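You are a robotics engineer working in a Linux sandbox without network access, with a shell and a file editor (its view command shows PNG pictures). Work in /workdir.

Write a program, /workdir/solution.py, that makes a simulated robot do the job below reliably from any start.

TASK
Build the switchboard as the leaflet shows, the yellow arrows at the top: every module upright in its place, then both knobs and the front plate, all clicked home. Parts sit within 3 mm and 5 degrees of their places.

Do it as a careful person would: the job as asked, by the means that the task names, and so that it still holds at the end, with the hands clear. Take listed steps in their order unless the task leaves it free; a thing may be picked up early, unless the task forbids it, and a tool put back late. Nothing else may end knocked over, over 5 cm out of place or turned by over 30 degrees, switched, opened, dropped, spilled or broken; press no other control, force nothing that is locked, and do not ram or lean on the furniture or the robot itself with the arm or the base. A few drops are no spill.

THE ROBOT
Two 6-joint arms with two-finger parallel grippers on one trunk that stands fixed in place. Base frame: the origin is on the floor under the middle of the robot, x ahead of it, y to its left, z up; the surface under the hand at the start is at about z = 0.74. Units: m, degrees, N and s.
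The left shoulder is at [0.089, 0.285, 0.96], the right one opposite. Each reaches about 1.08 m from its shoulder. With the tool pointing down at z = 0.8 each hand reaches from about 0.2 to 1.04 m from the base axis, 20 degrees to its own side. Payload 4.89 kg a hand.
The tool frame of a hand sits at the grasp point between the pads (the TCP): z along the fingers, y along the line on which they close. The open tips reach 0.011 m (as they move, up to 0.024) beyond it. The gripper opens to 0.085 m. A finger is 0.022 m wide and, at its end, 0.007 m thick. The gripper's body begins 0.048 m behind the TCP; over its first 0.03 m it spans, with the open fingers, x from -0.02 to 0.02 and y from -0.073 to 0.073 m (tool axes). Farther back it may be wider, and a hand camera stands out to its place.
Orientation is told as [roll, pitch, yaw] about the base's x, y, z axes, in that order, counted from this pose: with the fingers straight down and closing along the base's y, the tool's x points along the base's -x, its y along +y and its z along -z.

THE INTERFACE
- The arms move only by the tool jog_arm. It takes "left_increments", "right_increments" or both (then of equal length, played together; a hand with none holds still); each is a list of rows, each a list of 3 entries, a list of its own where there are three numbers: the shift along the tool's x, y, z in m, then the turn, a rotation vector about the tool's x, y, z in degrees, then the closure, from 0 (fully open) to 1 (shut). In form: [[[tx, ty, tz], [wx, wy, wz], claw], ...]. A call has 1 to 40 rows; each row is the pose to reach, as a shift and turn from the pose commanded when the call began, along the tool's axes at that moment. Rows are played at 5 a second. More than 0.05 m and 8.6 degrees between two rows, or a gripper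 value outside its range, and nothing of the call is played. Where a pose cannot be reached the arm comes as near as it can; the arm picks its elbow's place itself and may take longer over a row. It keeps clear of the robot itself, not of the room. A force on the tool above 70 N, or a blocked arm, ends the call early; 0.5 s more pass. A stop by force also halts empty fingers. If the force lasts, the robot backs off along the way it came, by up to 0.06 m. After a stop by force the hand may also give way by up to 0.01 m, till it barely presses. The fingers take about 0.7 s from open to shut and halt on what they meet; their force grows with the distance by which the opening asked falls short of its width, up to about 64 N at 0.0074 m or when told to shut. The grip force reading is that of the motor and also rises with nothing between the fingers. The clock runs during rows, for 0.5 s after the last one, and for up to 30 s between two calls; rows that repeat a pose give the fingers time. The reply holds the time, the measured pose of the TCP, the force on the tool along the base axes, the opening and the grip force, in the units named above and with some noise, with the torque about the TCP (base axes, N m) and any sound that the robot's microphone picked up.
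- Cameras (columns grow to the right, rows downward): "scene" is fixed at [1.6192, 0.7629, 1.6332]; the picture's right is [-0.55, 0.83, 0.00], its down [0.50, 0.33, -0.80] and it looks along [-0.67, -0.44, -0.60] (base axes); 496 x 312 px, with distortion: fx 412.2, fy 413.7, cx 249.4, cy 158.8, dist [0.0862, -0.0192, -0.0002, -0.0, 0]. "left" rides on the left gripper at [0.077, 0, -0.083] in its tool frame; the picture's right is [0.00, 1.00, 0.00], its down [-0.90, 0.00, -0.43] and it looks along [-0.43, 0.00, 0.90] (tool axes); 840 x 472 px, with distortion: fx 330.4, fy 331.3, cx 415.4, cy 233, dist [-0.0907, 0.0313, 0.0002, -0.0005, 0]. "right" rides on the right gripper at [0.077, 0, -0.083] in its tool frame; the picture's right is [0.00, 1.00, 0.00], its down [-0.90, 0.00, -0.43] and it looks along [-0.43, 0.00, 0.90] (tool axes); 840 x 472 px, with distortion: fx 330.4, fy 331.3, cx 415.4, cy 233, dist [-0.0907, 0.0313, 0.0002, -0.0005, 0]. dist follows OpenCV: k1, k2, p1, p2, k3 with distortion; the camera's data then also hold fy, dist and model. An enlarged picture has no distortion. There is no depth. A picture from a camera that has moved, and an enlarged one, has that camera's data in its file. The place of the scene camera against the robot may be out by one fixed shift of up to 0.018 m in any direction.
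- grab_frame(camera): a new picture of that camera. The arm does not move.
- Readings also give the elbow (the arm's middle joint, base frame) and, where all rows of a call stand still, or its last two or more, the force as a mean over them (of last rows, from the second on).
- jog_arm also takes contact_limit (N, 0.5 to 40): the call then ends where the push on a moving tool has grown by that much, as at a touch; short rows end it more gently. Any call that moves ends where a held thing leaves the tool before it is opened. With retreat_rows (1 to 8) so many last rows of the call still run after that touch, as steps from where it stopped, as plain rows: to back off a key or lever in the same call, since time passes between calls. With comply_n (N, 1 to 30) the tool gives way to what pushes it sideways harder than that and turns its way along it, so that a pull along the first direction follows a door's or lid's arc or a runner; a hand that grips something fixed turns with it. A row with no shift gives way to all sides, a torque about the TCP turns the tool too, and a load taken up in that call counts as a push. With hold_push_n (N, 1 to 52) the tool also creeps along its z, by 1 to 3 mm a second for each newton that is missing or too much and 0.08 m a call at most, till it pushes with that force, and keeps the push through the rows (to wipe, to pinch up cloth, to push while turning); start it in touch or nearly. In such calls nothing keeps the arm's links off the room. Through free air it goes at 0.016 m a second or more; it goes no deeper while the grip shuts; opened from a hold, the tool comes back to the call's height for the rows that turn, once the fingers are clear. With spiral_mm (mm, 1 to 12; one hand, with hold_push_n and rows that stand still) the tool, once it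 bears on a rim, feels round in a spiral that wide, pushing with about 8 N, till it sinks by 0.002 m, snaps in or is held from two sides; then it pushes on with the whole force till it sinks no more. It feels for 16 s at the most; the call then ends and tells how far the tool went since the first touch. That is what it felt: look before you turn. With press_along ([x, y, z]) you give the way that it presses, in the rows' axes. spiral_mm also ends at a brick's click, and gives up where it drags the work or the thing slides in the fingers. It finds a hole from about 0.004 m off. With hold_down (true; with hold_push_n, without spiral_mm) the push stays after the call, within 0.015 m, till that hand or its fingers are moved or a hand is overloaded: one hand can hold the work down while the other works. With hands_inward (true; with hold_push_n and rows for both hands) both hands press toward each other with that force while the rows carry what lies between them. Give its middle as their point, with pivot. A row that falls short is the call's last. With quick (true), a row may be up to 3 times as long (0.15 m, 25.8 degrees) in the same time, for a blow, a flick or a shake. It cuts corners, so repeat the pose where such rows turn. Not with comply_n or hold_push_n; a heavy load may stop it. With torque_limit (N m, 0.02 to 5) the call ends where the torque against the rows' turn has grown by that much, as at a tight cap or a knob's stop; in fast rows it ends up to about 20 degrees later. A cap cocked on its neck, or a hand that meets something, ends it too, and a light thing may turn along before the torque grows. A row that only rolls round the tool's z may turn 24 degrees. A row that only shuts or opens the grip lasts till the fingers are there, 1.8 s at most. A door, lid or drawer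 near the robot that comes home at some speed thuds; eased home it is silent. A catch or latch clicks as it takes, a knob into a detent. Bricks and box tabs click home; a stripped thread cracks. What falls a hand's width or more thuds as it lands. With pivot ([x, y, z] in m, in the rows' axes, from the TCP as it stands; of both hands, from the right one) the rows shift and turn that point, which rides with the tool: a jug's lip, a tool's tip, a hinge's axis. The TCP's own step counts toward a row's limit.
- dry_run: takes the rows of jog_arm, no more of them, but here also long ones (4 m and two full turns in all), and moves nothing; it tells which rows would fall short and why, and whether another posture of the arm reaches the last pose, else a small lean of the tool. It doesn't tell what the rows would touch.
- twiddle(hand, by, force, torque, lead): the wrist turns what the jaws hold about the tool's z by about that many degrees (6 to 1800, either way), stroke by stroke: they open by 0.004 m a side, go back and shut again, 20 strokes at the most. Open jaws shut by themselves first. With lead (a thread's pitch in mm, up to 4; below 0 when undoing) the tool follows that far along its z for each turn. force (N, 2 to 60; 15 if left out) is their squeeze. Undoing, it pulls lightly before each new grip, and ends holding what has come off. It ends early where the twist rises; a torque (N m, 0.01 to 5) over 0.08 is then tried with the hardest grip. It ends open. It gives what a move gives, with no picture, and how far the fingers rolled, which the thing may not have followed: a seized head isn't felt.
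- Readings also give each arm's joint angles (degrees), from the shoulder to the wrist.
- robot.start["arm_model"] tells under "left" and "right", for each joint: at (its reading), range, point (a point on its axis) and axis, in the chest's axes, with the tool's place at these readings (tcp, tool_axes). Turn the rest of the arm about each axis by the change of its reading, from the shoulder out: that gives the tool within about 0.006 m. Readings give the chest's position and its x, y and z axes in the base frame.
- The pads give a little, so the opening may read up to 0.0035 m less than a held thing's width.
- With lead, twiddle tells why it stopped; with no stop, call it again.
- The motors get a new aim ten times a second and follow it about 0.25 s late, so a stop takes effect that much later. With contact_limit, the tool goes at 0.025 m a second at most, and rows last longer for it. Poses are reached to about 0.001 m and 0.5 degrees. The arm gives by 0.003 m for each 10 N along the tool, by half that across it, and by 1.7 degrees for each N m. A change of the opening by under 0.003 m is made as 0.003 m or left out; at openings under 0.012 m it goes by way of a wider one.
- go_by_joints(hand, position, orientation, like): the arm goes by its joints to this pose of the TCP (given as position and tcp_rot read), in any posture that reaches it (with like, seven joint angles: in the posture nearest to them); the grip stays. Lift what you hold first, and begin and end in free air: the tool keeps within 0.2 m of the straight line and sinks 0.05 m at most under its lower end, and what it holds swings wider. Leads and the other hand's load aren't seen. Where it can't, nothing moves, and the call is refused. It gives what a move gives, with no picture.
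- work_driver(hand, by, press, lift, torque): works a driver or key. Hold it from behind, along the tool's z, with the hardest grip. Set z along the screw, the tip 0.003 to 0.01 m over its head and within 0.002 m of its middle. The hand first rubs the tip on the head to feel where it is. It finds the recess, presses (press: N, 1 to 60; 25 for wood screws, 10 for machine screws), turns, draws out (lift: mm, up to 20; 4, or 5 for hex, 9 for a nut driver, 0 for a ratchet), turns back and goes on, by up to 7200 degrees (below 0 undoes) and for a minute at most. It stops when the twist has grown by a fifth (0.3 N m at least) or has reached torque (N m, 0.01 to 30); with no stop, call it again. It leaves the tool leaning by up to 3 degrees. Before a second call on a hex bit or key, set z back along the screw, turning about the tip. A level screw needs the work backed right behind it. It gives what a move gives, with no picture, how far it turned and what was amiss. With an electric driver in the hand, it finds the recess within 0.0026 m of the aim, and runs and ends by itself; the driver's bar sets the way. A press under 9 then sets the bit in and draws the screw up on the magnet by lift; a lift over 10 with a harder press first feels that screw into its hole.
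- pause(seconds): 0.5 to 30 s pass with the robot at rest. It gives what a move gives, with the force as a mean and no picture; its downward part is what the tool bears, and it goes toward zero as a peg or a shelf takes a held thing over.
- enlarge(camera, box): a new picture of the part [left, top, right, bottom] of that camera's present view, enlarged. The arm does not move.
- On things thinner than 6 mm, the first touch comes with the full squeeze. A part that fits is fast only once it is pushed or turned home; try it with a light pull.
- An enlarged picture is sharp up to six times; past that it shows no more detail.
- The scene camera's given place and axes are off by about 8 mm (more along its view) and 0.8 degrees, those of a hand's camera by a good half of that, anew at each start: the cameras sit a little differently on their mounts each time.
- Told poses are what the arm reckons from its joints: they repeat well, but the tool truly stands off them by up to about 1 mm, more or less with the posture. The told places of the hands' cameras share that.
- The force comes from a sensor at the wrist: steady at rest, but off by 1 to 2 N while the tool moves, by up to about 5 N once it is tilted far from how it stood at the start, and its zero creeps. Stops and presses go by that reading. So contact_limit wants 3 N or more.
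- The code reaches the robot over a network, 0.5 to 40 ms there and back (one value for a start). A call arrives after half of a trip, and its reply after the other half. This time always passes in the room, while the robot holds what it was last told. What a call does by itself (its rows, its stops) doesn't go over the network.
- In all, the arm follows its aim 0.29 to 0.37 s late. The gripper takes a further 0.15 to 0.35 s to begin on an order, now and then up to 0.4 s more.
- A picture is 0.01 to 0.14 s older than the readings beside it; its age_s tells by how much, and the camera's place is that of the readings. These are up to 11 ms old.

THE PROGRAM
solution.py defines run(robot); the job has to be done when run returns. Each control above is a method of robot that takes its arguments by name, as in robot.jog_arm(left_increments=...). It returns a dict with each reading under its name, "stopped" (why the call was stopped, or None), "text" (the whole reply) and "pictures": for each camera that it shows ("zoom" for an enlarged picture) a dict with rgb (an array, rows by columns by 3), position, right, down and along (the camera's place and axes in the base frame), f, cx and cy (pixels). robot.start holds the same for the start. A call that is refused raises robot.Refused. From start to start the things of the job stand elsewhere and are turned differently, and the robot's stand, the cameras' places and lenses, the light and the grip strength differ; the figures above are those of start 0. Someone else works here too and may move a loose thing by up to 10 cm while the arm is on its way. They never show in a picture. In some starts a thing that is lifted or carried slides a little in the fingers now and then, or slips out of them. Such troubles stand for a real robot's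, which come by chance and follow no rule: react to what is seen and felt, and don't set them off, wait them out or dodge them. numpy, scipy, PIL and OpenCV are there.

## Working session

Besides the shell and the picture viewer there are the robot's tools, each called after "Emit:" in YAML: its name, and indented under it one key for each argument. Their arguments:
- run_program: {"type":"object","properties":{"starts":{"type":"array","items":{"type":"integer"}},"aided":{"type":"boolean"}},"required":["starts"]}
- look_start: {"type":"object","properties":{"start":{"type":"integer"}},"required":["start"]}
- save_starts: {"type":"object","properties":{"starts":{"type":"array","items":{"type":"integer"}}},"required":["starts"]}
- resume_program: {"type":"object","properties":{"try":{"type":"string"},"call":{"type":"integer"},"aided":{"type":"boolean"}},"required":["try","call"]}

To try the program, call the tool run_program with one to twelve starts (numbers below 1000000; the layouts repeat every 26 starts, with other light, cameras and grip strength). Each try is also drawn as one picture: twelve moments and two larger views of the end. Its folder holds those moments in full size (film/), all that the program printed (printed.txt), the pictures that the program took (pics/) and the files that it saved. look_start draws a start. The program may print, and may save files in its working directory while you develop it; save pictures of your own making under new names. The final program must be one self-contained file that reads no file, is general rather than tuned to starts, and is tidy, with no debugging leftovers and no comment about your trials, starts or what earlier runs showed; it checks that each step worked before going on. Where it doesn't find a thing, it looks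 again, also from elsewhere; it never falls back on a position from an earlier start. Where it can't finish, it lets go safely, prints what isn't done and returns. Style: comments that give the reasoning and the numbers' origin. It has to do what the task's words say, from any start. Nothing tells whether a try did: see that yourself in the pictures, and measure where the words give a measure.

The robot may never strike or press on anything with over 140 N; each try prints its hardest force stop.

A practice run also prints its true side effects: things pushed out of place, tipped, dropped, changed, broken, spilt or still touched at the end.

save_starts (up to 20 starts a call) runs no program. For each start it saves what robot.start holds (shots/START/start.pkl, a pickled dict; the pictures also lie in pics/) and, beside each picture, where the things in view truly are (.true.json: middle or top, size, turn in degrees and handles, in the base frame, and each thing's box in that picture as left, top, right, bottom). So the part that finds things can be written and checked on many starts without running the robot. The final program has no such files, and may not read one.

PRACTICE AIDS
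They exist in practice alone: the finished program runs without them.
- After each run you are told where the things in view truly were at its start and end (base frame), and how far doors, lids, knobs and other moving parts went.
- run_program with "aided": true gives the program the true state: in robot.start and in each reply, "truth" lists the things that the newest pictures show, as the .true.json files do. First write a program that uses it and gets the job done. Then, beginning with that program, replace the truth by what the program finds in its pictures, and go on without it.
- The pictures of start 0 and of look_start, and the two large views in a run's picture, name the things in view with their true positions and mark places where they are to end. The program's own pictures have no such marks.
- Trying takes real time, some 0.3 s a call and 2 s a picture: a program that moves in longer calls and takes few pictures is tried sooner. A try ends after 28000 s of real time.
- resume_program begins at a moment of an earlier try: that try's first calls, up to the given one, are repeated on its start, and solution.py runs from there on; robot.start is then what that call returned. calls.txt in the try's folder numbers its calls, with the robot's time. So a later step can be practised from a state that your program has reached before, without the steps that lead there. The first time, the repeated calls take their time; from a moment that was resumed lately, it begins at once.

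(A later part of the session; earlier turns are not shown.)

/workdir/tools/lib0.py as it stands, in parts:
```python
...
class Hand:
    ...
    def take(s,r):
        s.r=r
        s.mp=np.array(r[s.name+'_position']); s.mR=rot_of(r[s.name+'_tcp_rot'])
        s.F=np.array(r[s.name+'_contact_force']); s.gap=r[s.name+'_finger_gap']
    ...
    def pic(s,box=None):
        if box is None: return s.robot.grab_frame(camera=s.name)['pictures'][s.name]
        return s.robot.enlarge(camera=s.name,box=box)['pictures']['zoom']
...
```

```bash
cd /workdir; d=$(ls -d runs/* | tail -1); ls $d; cat $d/printed.txt; mkdir -p data; cp $(find $d -name D.pkl) data/D3.pkl; cat > tools/shw.py <<'EOF'
import pickle,cv2,numpy as np,sys
def sheet(ims,cols,out,sc=1.0):
    ims=[cv2.resize(i[:472,:840],None,fx=sc,fy=sc,interpolation=cv2.INTER_AREA) if sc!=1 else i for i in ims]
    h=max(i.shape[0] for i in ims);w=max(i.shape[1] for i in ims)
    ims=[np.pad(i,((0,h-i.shape[0]),(0,w-i.shape[1]),(0,0))) for i in ims]
    while len(ims)%cols: ims.append(ims[0]*0)
    cv2.imwrite(out,np.vstack([np.hstack(ims[i:i+cols]) for i in range(0,len(ims),cols)])[:,:,::-1])
EOF
python3 -c "
import sys; sys.path.insert(0,'tools')
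from shw import *
D=pickle.load(open('data/D3.pkl','rb'))
print([(i,d['tag']) for i,d in enumerate(D)])
sheet([d['pic']['rgb'][:,120:720] for d in D if d['tag'] in('fan','light','power','bell','twoL')],4,'view/a.png',0.7)
"
```

```text
D.pkl
calls.txt
film
film.png
pics
printed.txt
solution.py
box 10.1 [0.8497 0.1445 0.946 ] [21.9, 5.8, -0.9] F [-0.5 -0.8  0.7] T [0.07, -0.07, -0.04] gap 0.0852 0.0 err [-13.7   9.8   2. ] [15.6, 69.6, 0.0, 8.6, 66.7, 109.7, 15.6] None []
box 12.5 [0.8512 0.2989 0.938 ] [-28.2, 5.8, -0.6] F [ 0.3  0.2 -0.3] T [-0.02, 0.01, -0.02] gap 0.0852 0.0 err [-12.2   9.6  -6. ] [-9.0, 48.7, 0.0, 51.8, 89.8, 63.2, -10.7] None []
box 15.4 [0.8131 0.1868 0.917 ] [2.1, -4.8, -60.4] F [-0.1  0.1 -0.3] T [0.0, -0.01, 0.0] gap 0.0852 0.1 err [-11.3   8.4  -2.7] [6.6, 42.1, 0.0, 66.6, 113.2, 87.4, -53.6] None []
box 17.4 [0.7925 0.2468 0.9433] [4.8, -23.0, -92.3] F [ 0.1 -0.3 -0.2] T [0.03, 0.01, 0.01] gap 0.0852 0.1 err [-12.5  10.5  -7.5] [-4.5, 35.1, 0.0, 76.8, 114.2, 66.6, -95.3] None []
box 19.4 [0.7751 0.193  0.9432] [5.1, -0.5, -120.6] F [ 0.1  0.2 -0.1] T [-0.02, 0.03, -0.01] gap 0.0852 0.1 err [-13.1  10.1  -6. ] [6.5, 35.6, 0.0, 73.6, 113.7, 87.5, -114.0] None []
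box 26.0 [0.8135 0.2541 0.9135] [-5.3, 0.7, 59.6] F [ 1.1 -0.2  0.1] T [0.02, 0.12, 0.0] gap 0.0852 0.0 err [-10.9   8.5  -6.2] [1.4, 40.0, 0.0, 70.8, 115.0, 86.8, 61.2] None []
box 28.1 [0.7908 0.198  0.946 ] [-4.9, -16.8, 91.2] F [0.8 0.4 0.4] T [-0.06, 0.12, 0.02] gap 0.0852 0.2 err [-14.2  10.3  -4.8] [12.3, 41.2, 0.0, 64.3, 106.4, 107.5, 102.7] None []
box 30.3 [0.7703 0.2479 0.9401] [-1.2, 5.1, 129.5] F [ 0.3 -0.4  0. ] T [0.07, 0.04, -0.01] gap 0.0852 0.2 err [-13.1  10.2  -9.1] [2.0, 33.2, 0.0, 78.0, 115.5, 86.9, 131.7] None []
boxz 32.5 [0.7534 0.2049 0.8523] [-4.4, 3.2, 89.5] F [-0.4  0.3  0.3] T [-0.04, -0.07, 0.01] gap 0.0852 0.1 err [-6.6  5.7 -8.3] [5.6, 37.9, 0.0, 84.5, 127.1, 87.2, 95.3] None []
boxz 36.0 [0.7731 0.1565 0.8685] [-3.3, -24.5, 0.8] F [ 0.5  0.1 -0.8] T [-0.02, 0.0, -0.03] gap 0.0852 0.1 err [-7.6  6.5 -4.4] [10.6, 37.2, 0.0, 92.7, 154.6, 91.4, 10.3] None []
boxz 39.4 [0.8446 0.3244 0.8523] [-4.3, 3.1, 89.6] F [ 0.  -0.2 -0.1] T [0.02, 0.0, 0.0] gap 0.0852 0.0 err [-5.4  5.2 -8.3] [-3.9, 46.0, 0.0, 69.6, 119.6, 86.6, 86.0] None []
boxz 42.8 [0.8631 0.2755 0.869 ] [-3.5, -24.3, 0.9] F [ 0.4  0.2 -0.3] T [-0.05, 0.02, -0.02] gap 0.0852 0.1 err [-7.6  5.5 -3.9] [-0.2, 43.0, 0.0, 81.7, 149.0, 86.8, 0.6] None []
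fan 45.5 [0.6357 0.3414 0.82  ] [-5.3, 4.8, 50.0] F [-0.1 -0.6 -0.3] T [0.08, -0.03, 0.0] gap 0.0852 0.1 err [ -3.7   4.9 -25. ] [-8.6, 25.9, 0.0, 110.1, 135.9, 82.9, 41.6] None []
fan 47.7 [0.5779 0.2751 0.8475] [-7.2, -40.0, 55.3] F [ 1.2 -0.7  0.3] T [0.02, 0.13, 0.1] gap 0.0852 0.1 err [ -6.2   6.9 -25.5] [15.9, 26.3, 0.0, 126.5, 176.0, 124.3, 61.3] None []
fan 51.2 [0.6241 0.2798 0.8507] [-0.6, -34.8, 141.0] F [-0.2 -0.5  0.9] T [-0.02, -0.08, -0.05] gap 0.0852 0.1 err [ -6.7   6.7 -22.3] [8.0, 38.8, 0.0, 80.3, 88.6, 107.7, 153.6] None []
fan 58.0 [0.5737 0.3223 0.845 ] [0.7, -45.2, -39.9] F [ 0.9 -1.5 -1.5] T [0.07, -0.06, 0.05] gap 0.0852 0.1 err [ -5.5   7.4 -28. ] [-22.2, 23.1, 0.0, 142.2, 191.3, 51.6, -52.6] None []
light 60.2 [0.6213 0.1393 0.8251] [-0.5, -0.1, -28.7] F [0.4 0.6 0.5] T [-0.08, 0.04, 0.0] gap 0.0852 0.0 err [ -6.    5.  -14.9] [14.0, 30.8, 0.0, 100.4, 131.2, 89.4, -14.6] None []
light 62.5 [0.5425 0.1824 0.8452] [-1.2, -45.3, -27.7] F [ 0.8 -1.1 -0.3] T [0.09, 0.04, 0.03] gap 0.0852 0.0 err [ -7.2   6.8 -22.8] [3.2, 28.2, 0.0, 142.1, 212.5, 71.7, -17.9] None []
light 65.9 [0.556  0.1381 0.8483] [-6.9, -39.0, 65.8] F [ 0.6 -0.6  0.3] T [0.03, 0.07, 0.05] gap 0.0852 0.0 err [ -7.4   7.4 -19.7] [31.6, 29.4, 0.0, 110.6, 142.9, 129.4, 93.9] None []
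light 72.8 [0.5877 0.1963 0.8476] [7.3, -40.4, -123.2] F [-0.4 -0.2 -0.4] T [0.0, -0.02, 0.04] gap 0.0852 0.1 err [ -6.9   7.  -20.4] [-5.7, 27.8, 0.0, 105.4, 111.2, 54.5, -133.2] None []
power 76.2 [0.5183 0.198  0.8143] [-0.2, -0.2, -33.4] F [0.6 0.5 0.5] T [-0.06, 0.09, 0.01] gap 0.0852 0.0 err [ -4.5   5.8 -25.7] [10.5, 19.7, 0.0, 121.2, 141.0, 89.7, -22.9] None []
power 78.1 [0.4494 0.2441 0.8325] [-0.4, -41.6, -33.1] F [ 1.3 -1.1 -0.6] T [0.1, 0.06, 0.01] gap 0.0852 0.1 err [  0.3   4.  -35.5] [-10.9, 22.7, 0.0, 159.3, 214.3, 62.2, -36.0] None []
power 81.5 [0.4585 0.1977 0.8335] [-2.2, -39.5, 57.8] F [ 1.3 -1.4 -0.1] T [0.14, 0.13, 0.13] gap 0.0852 0.1 err [ -0.4   3.6 -34.5] [31.6, 21.2, 0.0, 129.5, 154.0, 129.4, 87.5] None []
power 88.4 [0.4951 0.2525 0.8329] [2.2, -40.2, -124.5] F [-0.3 -0.4  0.2] T [0.04, -0.04, 0.02] gap 0.0852 0.1 err [  0.    2.6 -35.1] [-11.3, 20.6, 0.0, 117.3, 108.1, 61.5, -142.8] None []
bell 94.6 [0.4477 0.0854 0.7976] [-1.5, 4.9, 40.3] F [0.1 0.7 0.2] T [-0.08, 0.01, 0.01] gap 0.0852 0.1 err [ -0.5   2.5 -33.4] [23.1, 21.8, 0.0, 121.6, 142.5, 84.9, 63.4] None []
bell 96.9 [0.3806 0.0289 0.8255] [-1.9, -40.0, 41.6] F [ 1.6 -1.  -0.3] T [0.11, 0.13, 0.11] gap 0.0852 0.1 err [ -1.3   3.7 -33.5] [53.1, 26.8, 0.0, 119.4, 144.8, 130.0, 94.5] None []
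bell 100.3 [0.4274 0.0249 0.8268] [-0.3, -38.5, 130.9] F [ 0.4 -0.7  1.3] T [-0.04, -0.02, -0.04] gap 0.0852 0.0 err [ -1.4   3.  -32.2] [36.4, 39.1, 0.0, 83.6, 85.0, 98.1, 170.0] None []
bell 107.2 [0.3846 0.076  0.8257] [0.5, -41.6, -49.7] F [ 0.5 -1.2 -0.8] T [0.07, -0.02, 0.05] gap 0.0852 0.0 err [ -0.6   3.9 -33.3] [20.1, 27.5, 0.0, 151.5, 216.8, 71.2, -23.0] None []
twoL 109.4 [0.4254 0.1336 0.7968] [0.1, 3.3, -44.4] F [0.  0.  0.1] T [0.0, -0.02, 0.01] gap 0.0852 0.0 err [  0.1   2.6 -34.2] [22.0, 18.2, 0.0, 126.6, 141.8, 91.4, -22.3] None []
twoL 111.0 [0.3781 0.1807 0.8163] [0.0, -30.4, -44.3] F [ 0.5 -1.2 -0.9] T [0.11, 0.0, 0.03] gap 0.0852 0.2 err [ 16.  -11.4 -42.7] [4.8, 13.8, 0.0, 158.8, 196.9, 71.2, -35.4] None []
twoL 114.5 [0.3776 0.1337 0.81  ] [12.4, -39.3, 37.7] F [ 0.9 -1.5  0.3] T [0.12, 0.1, 0.11] gap 0.0852 0.1 err [ 14.7 -11.4 -49. ] [44.9, 23.1, 0.0, 127.2, 140.4, 129.9, 90.7] None []
twoL 121.4 [0.425  0.1812 0.811 ] [-12.4, -39.4, -126.3] F [-0.7  0.   0.4] T [0.03, -0.11, 0.06] gap 0.0852 0.1 err [ 15.9 -11.7 -48. ] [1.7, 23.0, 0.0, 117.1, 105.0, 67.2, -136.4] None []
five 127.2 [ 0.6068 -0.0309  0.7498] [7.4, 10.2, 11.2] F [-10.1  -0.6  17.5] T [-0.36, -0.11, -0.24] gap 0.0836 0.1 err [  7.1  -9.3 -90.2] [28.4, 50.6, 0.0, 74.0, 112.0, 89.3, 38.9] None []
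five 129.4 [ 0.5259 -0.05    0.78  ] [9.6, -34.1, 4.7] F [ 1.5 -0.9  0.5] T [0.09, 0.09, 0.11] gap 0.0852 0.1 err [ 12.5 -11.7 -88. ] [44.7, 42.5, 0.0, 103.0, 161.3, 121.9, 47.8] None []
five 132.9 [ 0.5546 -0.0204  0.7823] [-6.1, -27.0, -76.1] F [ 0.3 -0.1 -0.1] T [0.03, 0.02, 0.0] gap 0.0852 0.0 err [ 13.1 -11.6 -88.2] [20.5, 36.9, 0.0, 108.3, 155.9, 64.3, -54.6] None []
dim 135.8 [0.811  0.0024 0.7499] [1.0, 13.6, -26.6] F [-25.9   1.4  44.2] T [-1.26, 0.34, -0.66] gap 0.0876 4.6 err [  5.5 -13.5 -95.1] [20.8, 80.7, 0.0, 12.5, 79.6, 92.4, -5.7] None []
STOP stopped in row 3 (left hand): the held thing left the tool; the commanded pose is now the measured one
dim 137.5 [0.7813 0.0214 0.7513] [3.1, -6.7, -25.7] F [1.  0.6 1.7] T [-0.04, 0.06, -0.01] gap 0.0856 0.0 err [0. 0. 0.] [20.3, 57.0, 0.0, 65.7, 129.7, 92.5, -5.4] stopped in row 3 (left hand): the held thing left the tool; the commanded pose is now the measured one ['stopped in row 3 (left hand): the held thing left the tool; the commanded pose is now the measured one']
usb 144.0 [0.8868 0.0376 0.8351] [-3.2, 1.5, -27.1] F [0.  0.6 0.4] T [-0.09, 0.01, 0.01] gap 0.0852 0.0 err [-14.2   2.5   4.1] [15.6, 80.3, 0.0, 2.6, 80.8, 87.1, -11.6] None []
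usb 146.4 [0.807  0.0795 0.8575] [-4.0, -43.4, -24.3] F [ 1.2 -1.  -0.9] T [0.05, 0.0, 0.0] gap 0.0852 0.0 err [-10.4  17.2  -1.5] [11.3, 45.7, 0.0, 92.2, 179.8, 77.2, -9.7] None []
usb 149.8 [0.8477 0.0859 0.8605] [4.4, -37.9, -119.4] F [-0.2  0.2  0.1] T [-0.01, -0.02, 0.06] gap 0.0852 0.1 err [-8.6 11.4 -1. ] [4.2, 62.3, 0.0, 40.0, 88.5, 54.1, -118.2] None []
wk 156.3 [0.997  0.2146 0.8539] [-4.1, -12.2, -8.4] F [0.2 0.  0.2] T [0.03, 0.02, 0.01] gap 0.0852 0.0 err [ 12.7 -10.4  -6.3] [3.0, 73.6, 0.0, 17.9, 103.2, 84.8, -5.3] None []
wk 158.6 [0.9466 0.2392 0.8484] [-3.1, -44.2, -37.1] F [ 0.3 -1.  -1.2] T [0.03, -0.08, 0.06] gap 0.0852 0.1 err [16.4 -2.4 -9.6] [-4.9, 56.0, 0.0, 70.3, 160.2, 59.7, -33.8] None []
bk 160.4 [1.0361 0.3101 0.8467] [-4.8, -16.2, -11.0] F [ 0.2 -0.2 -0.6] T [0.03, 0.0, 0.02] gap 0.0852 0.0 err [ 16.8 -26.9 -13.5] [-3.6, 80.4, 0.0, 6.3, 101.3, 81.3, -14.1] None []
bk 162.7 [0.9866 0.3373 0.8385] [-0.8, -47.7, -41.6] F [ 0.9 -1.2 -0.8] T [0.06, 0.01, 0.04] gap 0.0852 0.1 err [ 21.4 -16.3 -19.5] [-12.5, 61.3, 0.0, 62.1, 155.5, 52.6, -43.4] None []
plate 165.3 [1.0176 0.0813 0.9819] [-5.0, -31.0, -10.0] F [ 1.1 -0.5 -1.2] T [0.03, 0.01, 0.01] gap 0.0852 0.2 err [-45.2 -18.7   8.8] [10.8, 72.2, 0.0, 10.8, 114.1, 85.4, 0.7] None []
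plate 167.6 [1.0229 0.1458 0.9622] [0.5, -42.6, -52.5] F [ 0.6 -1.1 -1. ] T [0.05, -0.03, 0.03] gap 0.0852 0.2 err [-29.4 -19.4   3.9] [0.8, 65.8, 0.0, 30.7, 126.5, 58.2, -42.9] None []
plate 168.6 [1.0407 0.1599 0.9577] [2.4, -44.2, -65.5] F [ 0.3 -0.5 -1.5] T [-0.05, -0.06, 0.02] gap 0.0852 0.0 err [-49.1 -50.5   9. ] [-1.5, 80.2, 0.0, 1.1, 104.8, 51.4, -57.7] None []
plate 171.5 [0.961  0.0393 0.9491] [-5.3, -47.9, 9.9] F [ 1.5 -1.3 -0.5] T [0.1, 0.05, 0.13] gap 0.0852 0.0 err [-36.4 -60.7  11.3] [19.0, 60.4, 0.0, 49.2, 155.6, 106.0, 19.7] None []
leaf 177.6 [0.797  0.0127 1.1101] [4.9, -48.5, -87.4] F [ 0.2 -0.5 -0.8] T [-0.03, -0.01, -0.01] gap 0.0852 0.1 err [-43.  -68.2   3.4] [7.4, 36.0, 0.0, 63.6, 117.5, 43.9, -70.0] None []
leaf 179.4 [ 0.709  -0.0647  1.1457] [1.5, -39.8, -54.7] F [ 0.8 -0.6 -1. ] T [0.02, 0.04, -0.01] gap 0.0852 0.1 err [-37.8 -76.    2.5] [21.5, 25.3, 0.0, 75.1, 136.0, 70.8, -26.5] None []
leaf 181.5 [ 0.81   -0.0758  1.1723] [5.2, -30.8, -92.6] F [ 0.1 -0.2 -0.5] T [0.0, 0.0, 0.02] gap 0.0852 0.0 err [-76.5 -53.6   0.9] [17.5, 59.4, 0.0, 3.4, 77.1, 62.0, -70.1] None []
claw 186.9 [0.4467 0.1091 0.9522] [-6.9, -1.9, 20.1] F [ 0.4 -0.2 -0.2] T [0.04, 0.04, 0.01] gap 0.0852 0.0 err [-153.3 -190.9  -47.8] [21.1, 1.7, 0.0, 119.5, 127.2, 86.1, 41.3] None []
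claw 189.1 [0.4467 0.1091 0.9522] [-6.9, -1.9, 20.1] F [ 0.2 -0.1  0.1] T [0.02, 0.02, 0.02] gap 0.0512 0.1 err [-153.3 -190.9  -47.8] [21.1, 1.7, 0.0, 119.5, 127.2, 86.1, 41.3] None []
claw 191.4 [0.4467 0.1091 0.9522] [-6.9, -1.9, 20.1] F [0.3 0.  0. ] T [0.01, 0.03, 0.01] gap 0.0252 0.0 err [-153.3 -190.9  -47.8] [21.1, 1.7, 0.0, 119.5, 127.2, 86.1, 41.3] None []
claw 193.4 [0.4467 0.1091 0.9522] [-6.9, -1.9, 20.1] F [ 0.4 -0.1 -0.2] T [0.02, 0.04, 0.02] gap 0.0 36.3 err [-153.3 -190.9  -47.8] [21.1, 1.7, 0.0, 119.5, 127.2, 86.1, 41.3] None []
[(0, 'box'), (1, 'box'), (2, 'box'), (3, 'box'), (4, 'box'), (5, 'box'), (6, 'box'), (7, 'box'), (8, 'box'), (9, 'box'), (10, 'boxz'), (11, 'boxz'), (12, 'boxz'), (13, 'boxz'), (14, 'fan'), (15, 'fan'), (16, 'fan'), (17, 'fan'), (18, 'light'), (19, 'light'), (20, 'light'), (21, 'light'), (22, 'power'), (23, 'power'), (24, 'power'), (25, 'power'), (26, 'bell'), (27, 'bell'), (28, 'bell'), (29, 'bell'), (30, 'twoL'), (31, 'twoL'), (32, 'twoL'), (33, 'twoL'), (34, 'five'), (35, 'five'), (36, 'five'), (37, 'dim'), (38, 'dim'), (39, 'dim'), (40, 'usb'), (41, 'usb'), (42, 'usb'), (43, 'wk'), (44, 'wk'), (45, 'bk'), (46, 'bk'), (47, 'plate'), (48, 'plate'), (49, 'plate'), (50, 'plate'), (51, 'leaf'), (52, 'leaf'), (53, 'leaf'), (54, 'fing'), (55, 'fing'), (56, 'fing'), (57, 'fing'), (58, 'scene')]
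```

View /workdir/view/a.png

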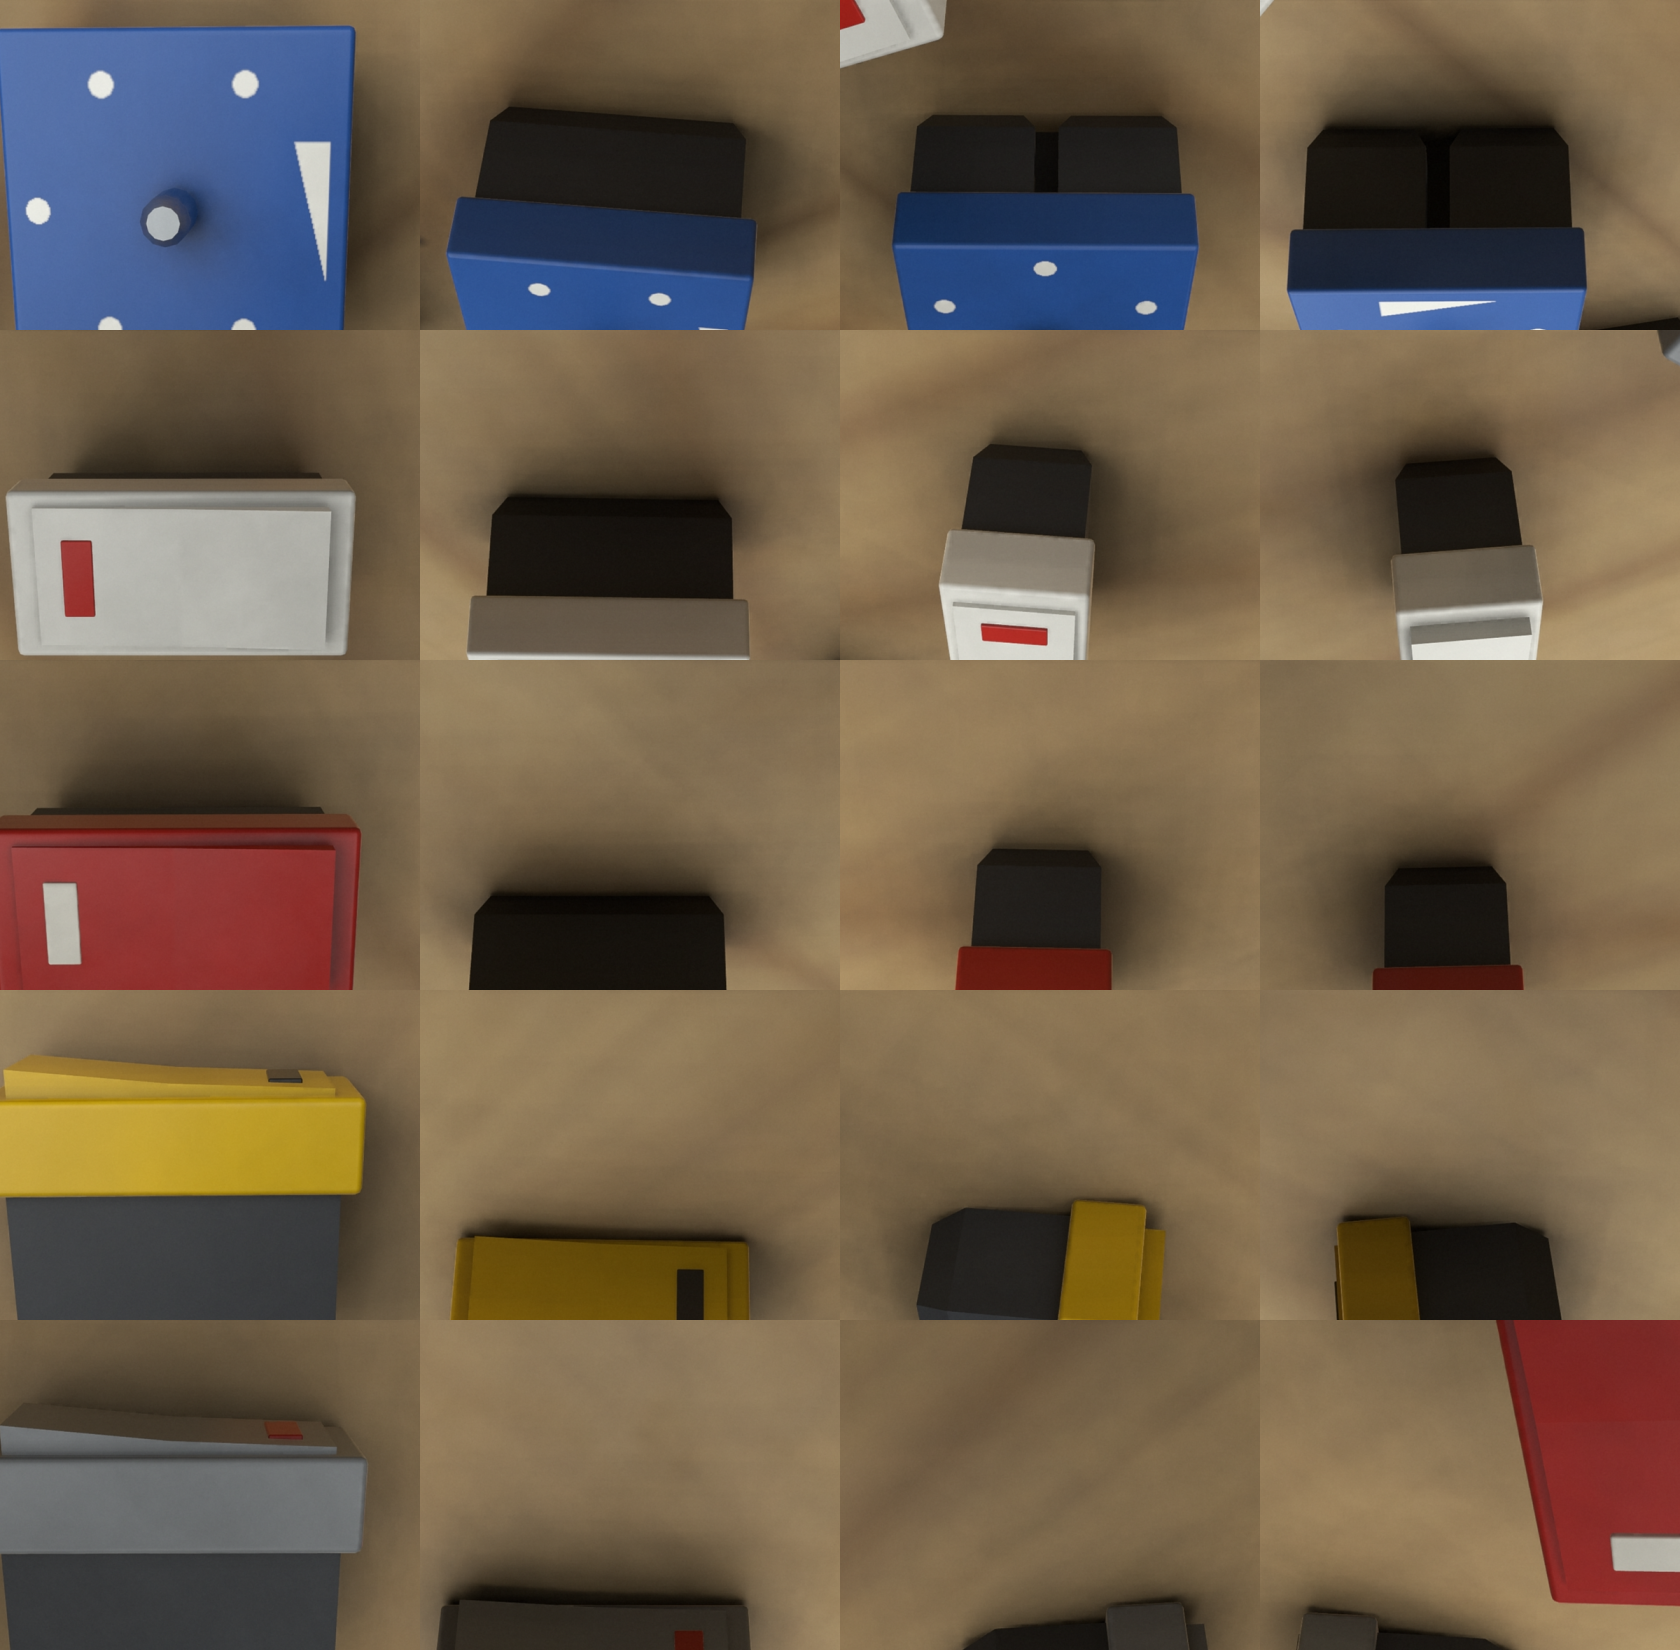

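```bash
cd /workdir; python3 -c "
import sys; sys.path.insert(0,'tools')
from shw import *
D=pickle.load(open('data/D3.pkl','rb'))
sheet([D[i]['pic']['rgb'] for i in (0,1,4,5,8,10,11,12,13,47,48,49,51,52,54,55,56,57)],3,'view/a.png',0.66)
"
```

```text
(no output)
```

View /workdir/view/a.png

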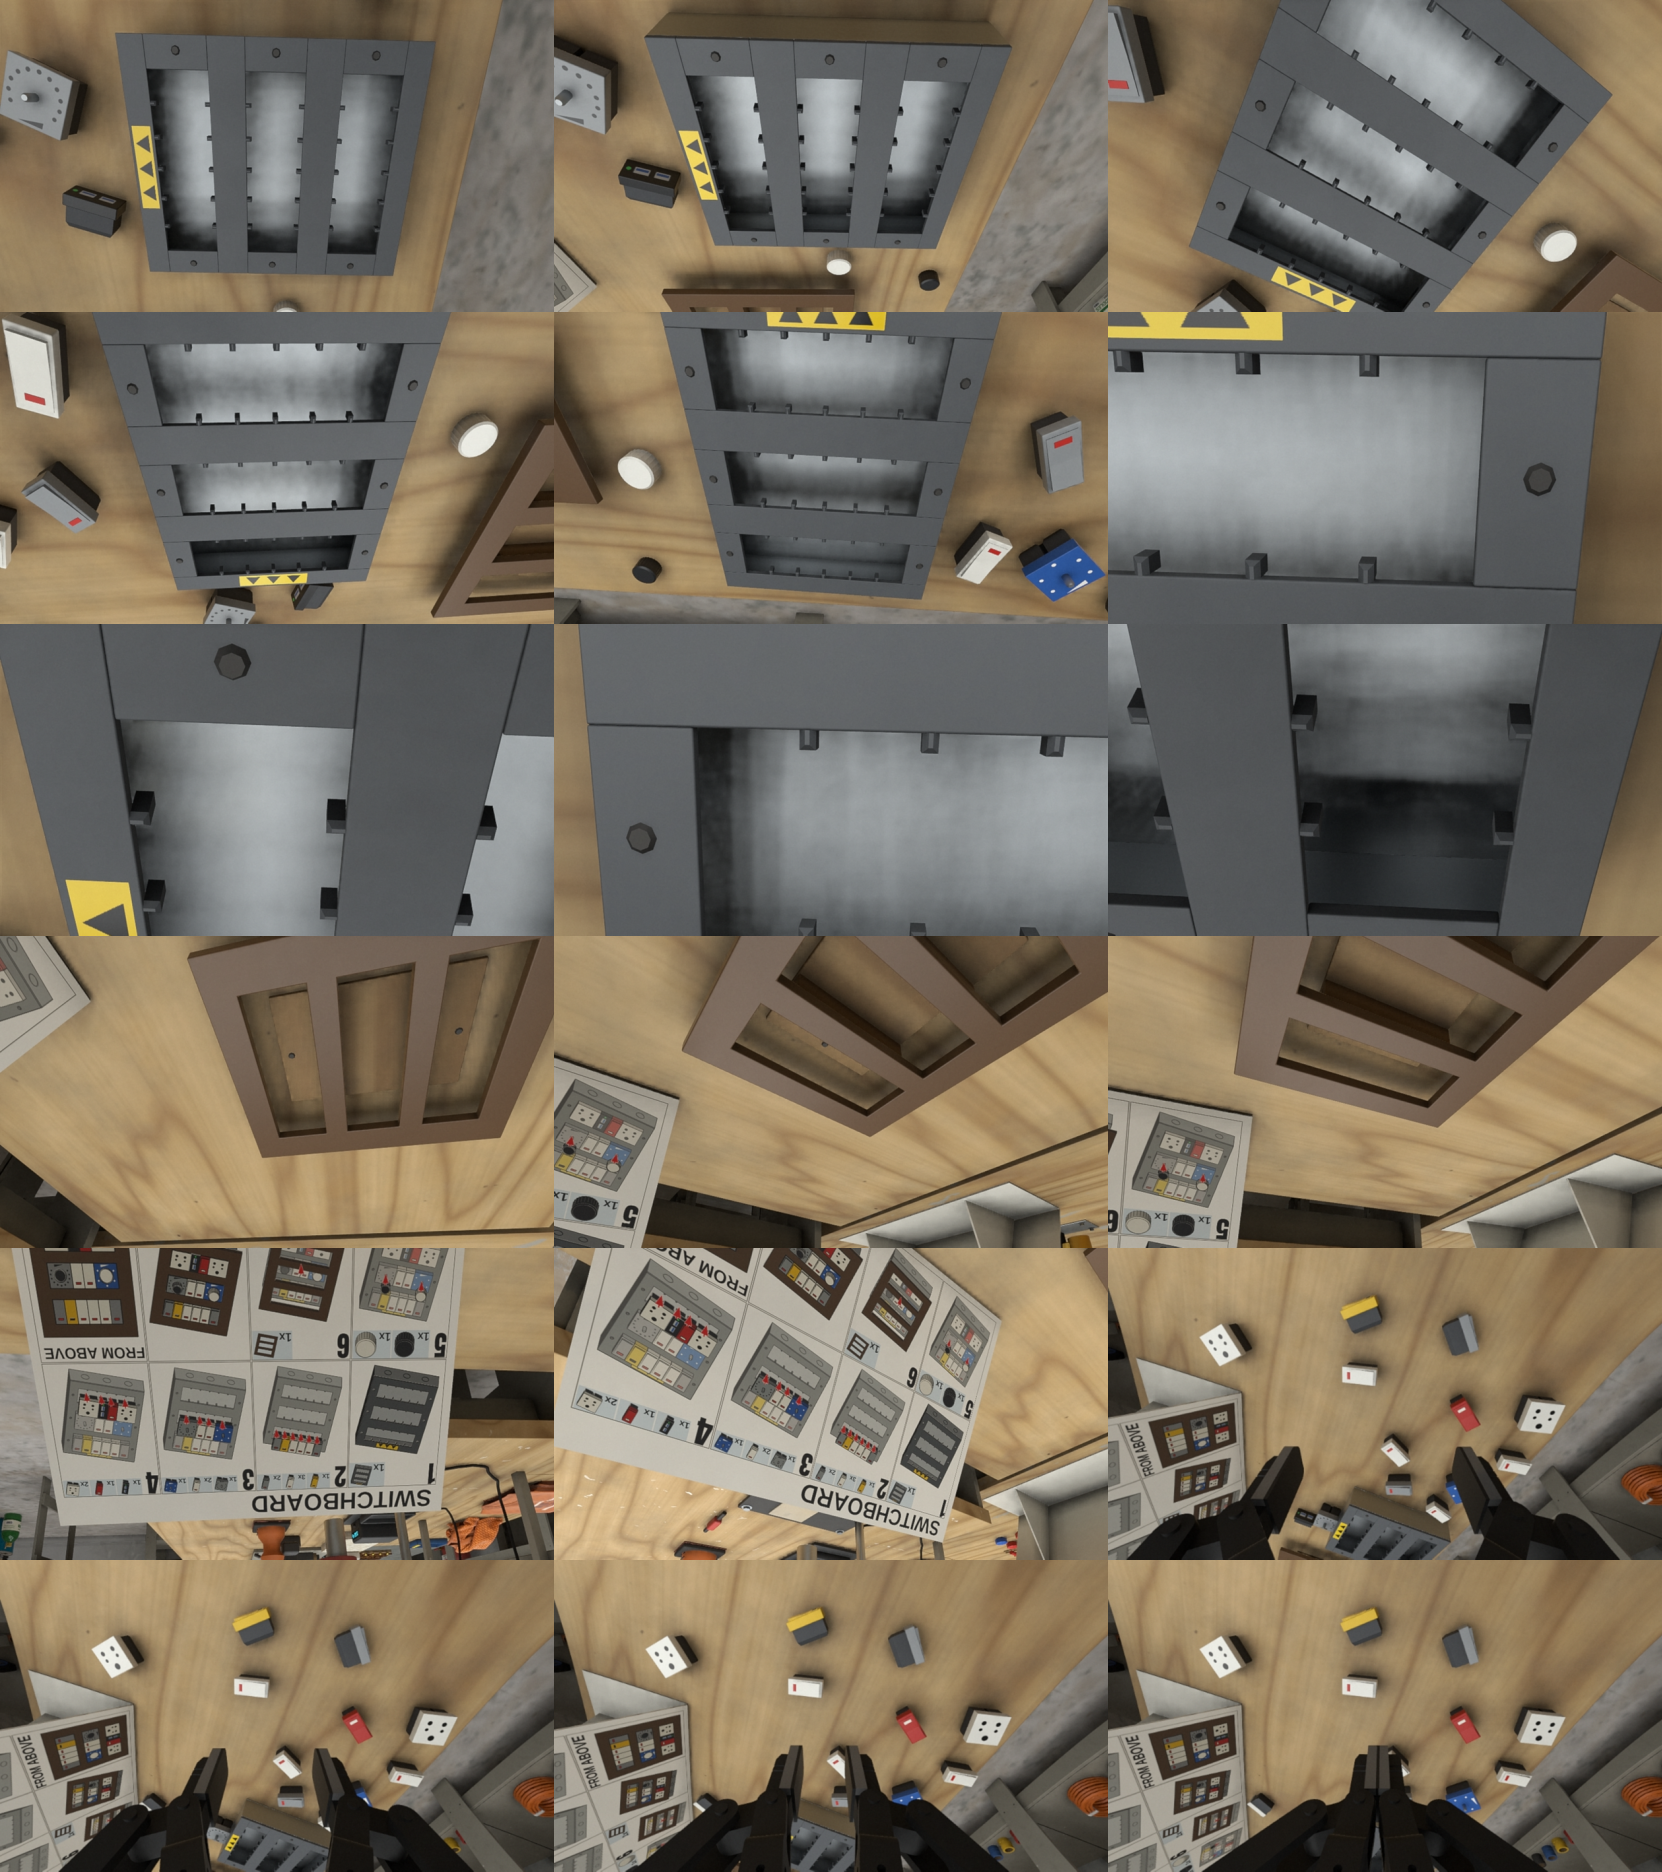

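```bash
cd /workdir; cat > tools/geo.py <<'EOF'
import numpy as np, cv2, pickle
from scipy.spatial.transform import Rotation as Rot
from scipy.optimize import least_squares
def pose(R=None,p=(0,0,0)):
    T=np.eye(4); T[:3,3]=p
    if R is not None: T[:3,:3]=R
    return T
def twist(x): return pose(Rot.from_rotvec(x[3:]).as_matrix(),x[:3])
def Rz(a): return Rot.from_euler('z',a,degrees=True).as_matrix()
def Ry(a): return Rot.from_euler('y',a,degrees=True).as_matrix()
def Rx(a): return Rot.from_euler('x',a,degrees=True).as_matrix()
def app(T,P): return np.asarray(P)@T[:3,:3].T+T[:3,3]
inv=np.linalg.inv
class View:
    def __init__(s,pic,mount=np.eye(4)):
        u,_,vt=np.linalg.svd(np.column_stack([pic['right'],pic['down'],pic['along']]))
        s.told=pose(u@vt,pic['position']); s.T=s.told@mount
        s.f=pic['f']; s.c=np.array([pic['cx'],pic['cy']]); s.rgb=pic['rgb']
        if 'dist' in pic:
            K=np.array([[s.f,0,s.c[0]],[0,pic['fy'],s.c[1]],[0,0,1]]);K2=K.copy();K2[1,1]=s.f
            s.rgb=cv2.undistort(s.rgb,K,np.array(pic['dist']),None,K2)
        s.img=cv2.GaussianBlur(np.sqrt(s.rgb.astype(np.float32)+4)*16,(0,0),0.8)
    def proj(s,P,T=None):
        T=s.T if T is None else T
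        Q=(np.asarray(P)-T[:3,3])@T[:3,:3]
        return Q[...,:2]/Q[...,2:]*s.f+s.c
    def plane(s,uv,z):
        d=np.concatenate([(np.asarray(uv,float)-s.c)/s.f,np.ones(np.shape(uv)[:-1]+(1,))],-1)@s.T[:3,:3].T
        return s.T[:3,3]+d*((z-s.T[2,3])/d[...,2:])
    def rect(s,T,w,h,res):
        x,y=np.meshgrid((np.arange(int(w/res))+.5)*res-w/2,h/2-(np.arange(int(h/res))+.5)*res)
        uv=s.proj(app(T,np.stack([x,y,0*x],-1))).astype(np.float32)
        return cv2.remap(s.rgb,uv[...,0],uv[...,1],cv2.INTER_LINEAR)
    def edges(s,P,D,L):
        uv=s.proj(P); t=s.proj(P+1e-4*D)-uv; t/=np.linalg.norm(t,axis=1)[:,None]; n=t[:,::-1]*[1,-1]
        k=np.arange(-L-1,L+2)
        g=uv[:,None,None]+k[None,:,None,None]*n[:,None,None]+np.array([-2,0,2])[None,None,:,None]*t[:,None,None]
        g=g.astype(np.float32).reshape(len(P),-1,2)
        pr=cv2.remap(s.img,g[...,0],g[...,1],cv2.INTER_LINEAR,borderMode=cv2.BORDER_REPLICATE).reshape(len(P),len(k),3,3).mean(2)
        m=np.linalg.norm(pr[:,2:]-pr[:,:-2],axis=2)/2
        pk=np.zeros_like(m); pk[:,1:-1]=(m[:,1:-1]>=m[:,:-2])&(m[:,1:-1]>=m[:,2:])
        i=np.clip(np.argmax(pk*np.minimum(m,15)*np.exp(-(k[1:-1]/L)**2),1),1,2*L-1); r=np.arange(len(P))
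        a,b,c=m[r,i-1],m[r,i],m[r,i+1]
        off=k[1:-1][i]+np.clip(0.5*(a-c)/np.minimum(a-2*b+c,-1e-6),-.5,.5)
        H,W=s.rgb.shape[:2]
        ok=(uv[:,0]>L)&(uv[:,0]<W-L)&(uv[:,1]>L)&(uv[:,1]<H-L)&(b>2)&(pk[r,i]>0)
        return uv+off[:,None]*n,n,ok*np.minimum(b/8,1)
def loop(pts,n=8):
    pts=np.array(pts,float);P=[];D=[]
    for a,b in zip(pts,np.roll(pts,-1,0)):
        t=(np.arange(n)+1)/(n+1); P.append(a+t[:,None]*(b-a)); D.append(np.tile((b-a)/np.linalg.norm(b-a),(n,1)))
    return np.vstack(P),np.vstack(D)
def rectl(x0,x1,y0,y1,z,n=8): return loop([[x0,y0,z],[x1,y0,z],[x1,y1,z],[x0,y1,z]],n)
def cat(L): return np.vstack([l[0] for l in L]),np.vstack([l[1] for l in L])
def grid(im,w,h,res,step=0.01):
    im=im.copy()
    for x in np.arange(-int(w/2/step),int(w/2/step)+1)*step:
        u=int((x+w/2)/res); cv2.line(im,(u,0),(u,12),(255,0,255),1); cv2.putText(im,str(round(x*1000)),(u+2,22),0,0.35,(255,0,255),1)
        for y in np.arange(-int(h/2/step),int(h/2/step)+1)*step: cv2.circle(im,(u,int((h/2-y)/res)),1,(0,255,0),-1)
    for y in np.arange(-int(h/2/step),int(h/2/step)+1)*step:
        v=int((h/2-y)/res); cv2.line(im,(0,v),(12,v),(255,0,255),1); cv2.putText(im,str(round(y*1000)),(14,v+3),0,0.35,(255,0,255),1)
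    return im
EOF
cat > tools/cal1.py <<'EOF'
import sys; sys.path.insert(0,'tools')
from geo import *
from shw import sheet
D=pickle.load(open('data/D3.pkl','rb'))
V=[View(d['pic']) for d in D[:14]]
def model(d,full):
    L=[rectl(-d[0],d[0],-d[1],d[1],0,20)]
    if full: L+=[rectl(-d[2],d[2],c*d[4]-d[3],c*d[4]+d[3],0,12) for c in(-1,0,1)]+[rectl(-d[5],d[5],d[6],d[7],0.0002,6)]
    return cat(L)
x=np.r_[np.zeros(6),0.805,0.212,0.786,179,0.086,0.104,0.068,0.021,0.062,0.03,0.088,0.101,0,0]
def run(Ls,full,views,free):
    global x
    for L in Ls:
        M=twist(x[:6]);B=pose(Rz(x[9]),x[6:9]);P,Dd=model(x[10:18],full);obs=[]
        for v in views:
            v.T=v.told@M; q,n,w=v.edges(app(B,P),Dd@B[:3,:3].T,int(L*v.f/567)); obs.append((q,n,w))
        def res(y):
            z=x.copy(); z[free]=y
            M=twist(z[:6]);B=pose(Rz(z[9]),z[6:9]);P=app(B,model(z[10:18],full)[0])
            return np.concatenate([((v.proj(P,v.told@M)+z[18:20]-q)*n).sum(1)[w>0]*w[w>0]*567/v.f for v,(q,n,w) in zip(views,obs)])
        r=least_squares(res,x[free],loss='cauchy',f_scale=L/6,x_scale='jac'); x[free]=r.x
        print(L,len(r.fun),np.median(abs(r.fun)).round(2),(x[:3]*1e3).round(2),np.degrees(x[3:6]).round(2),x[6:10].round(4),(x[10:18]*1e3).round(2),x[18:].round(2))
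run([25,15,8,4],False,V[:10],list(range(10)))
run([12,8,4,3],True,V,list(range(10))+list(range(12,18)))
run([3,3],True,V,list(range(18)))
np.save('data/cal3.npy',x)
B=pose(Rz(x[9]),x[6:9])
ims=[grid(V[i].rect(B,.19,.22,.00025),.19,.22,.00025) for i in (0,2)]
sheet(ims,2,'view/a.png')
EOF
python3 tools/cal1.py
```

```text
25 629 0.68 [ 1.97 -1.74 -2.44] [ 0.51  0.34 -0.35] [  0.8059   0.2126   0.7846 179.1836] [ 86. 104.  68.  21.  62.  30.  88. 101.] [0. 0.]
15 649 0.47 [ 1.91 -2.27 -3.05] [ 0.38  0.33 -0.27] [  0.8059   0.2126   0.785  179.0694] [ 86. 104.  68.  21.  62.  30.  88. 101.] [0. 0.]
8 661 0.42 [ 1.89 -2.29 -2.92] [ 0.4   0.31 -0.15] [  0.8059   0.2125   0.785  178.9549] [ 86. 104.  68.  21.  62.  30.  88. 101.] [0. 0.]
4 663 0.34 [ 1.92 -2.35 -2.92] [0.4  0.26 0.01] [  0.8059   0.2124   0.785  178.7889] [ 86. 104.  68.  21.  62.  30.  88. 101.] [0. 0.]
12 2233 0.51 [ 1.67 -2.61 -2.95] [ 0.33  0.36 -0.17] [  0.8059   0.2124   0.7849 179.0159] [ 86.   104.    66.2   20.4   65.77  30.15  87.45 102.03] [0. 0.]
8 2402 0.41 [ 1.75 -2.43 -2.75] [ 0.37  0.34 -0.16] [  0.8059   0.2124   0.7849 178.9986] [ 86.   104.    66.16  20.59  66.09  30.13  86.86 101.98] [0. 0.]
4 2419 0.34 [ 1.63 -2.43 -2.53] [ 0.39  0.35 -0.08] [  0.8059   0.2124   0.7847 178.9328] [ 86.   104.    66.14  20.59  66.1   30.14  86.74 102.03] [0. 0.]
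3 2359 0.29 [ 1.59 -2.52 -2.37] [ 0.4   0.35 -0.06] [  0.8059   0.2124   0.7846 178.9112] [ 86.   104.    66.13  20.59  66.1   30.13  86.7  102.05] [0. 0.]
3 2333 0.27 [ 1.59 -2.6  -1.92] [ 0.41  0.35 -0.04] [  0.8059   0.2124   0.7845 178.8948] [ 85.83 103.88  66.03  20.56  66.02  30.08  86.56 101.91] [0. 0.]
3 2326 0.27 [ 1.58 -2.61 -1.86] [ 0.41  0.35 -0.04] [  0.8059   0.2124   0.7845 178.8924] [ 85.81 103.87  66.02  20.56  66.01  30.08  86.54 101.89] [0. 0.]
```

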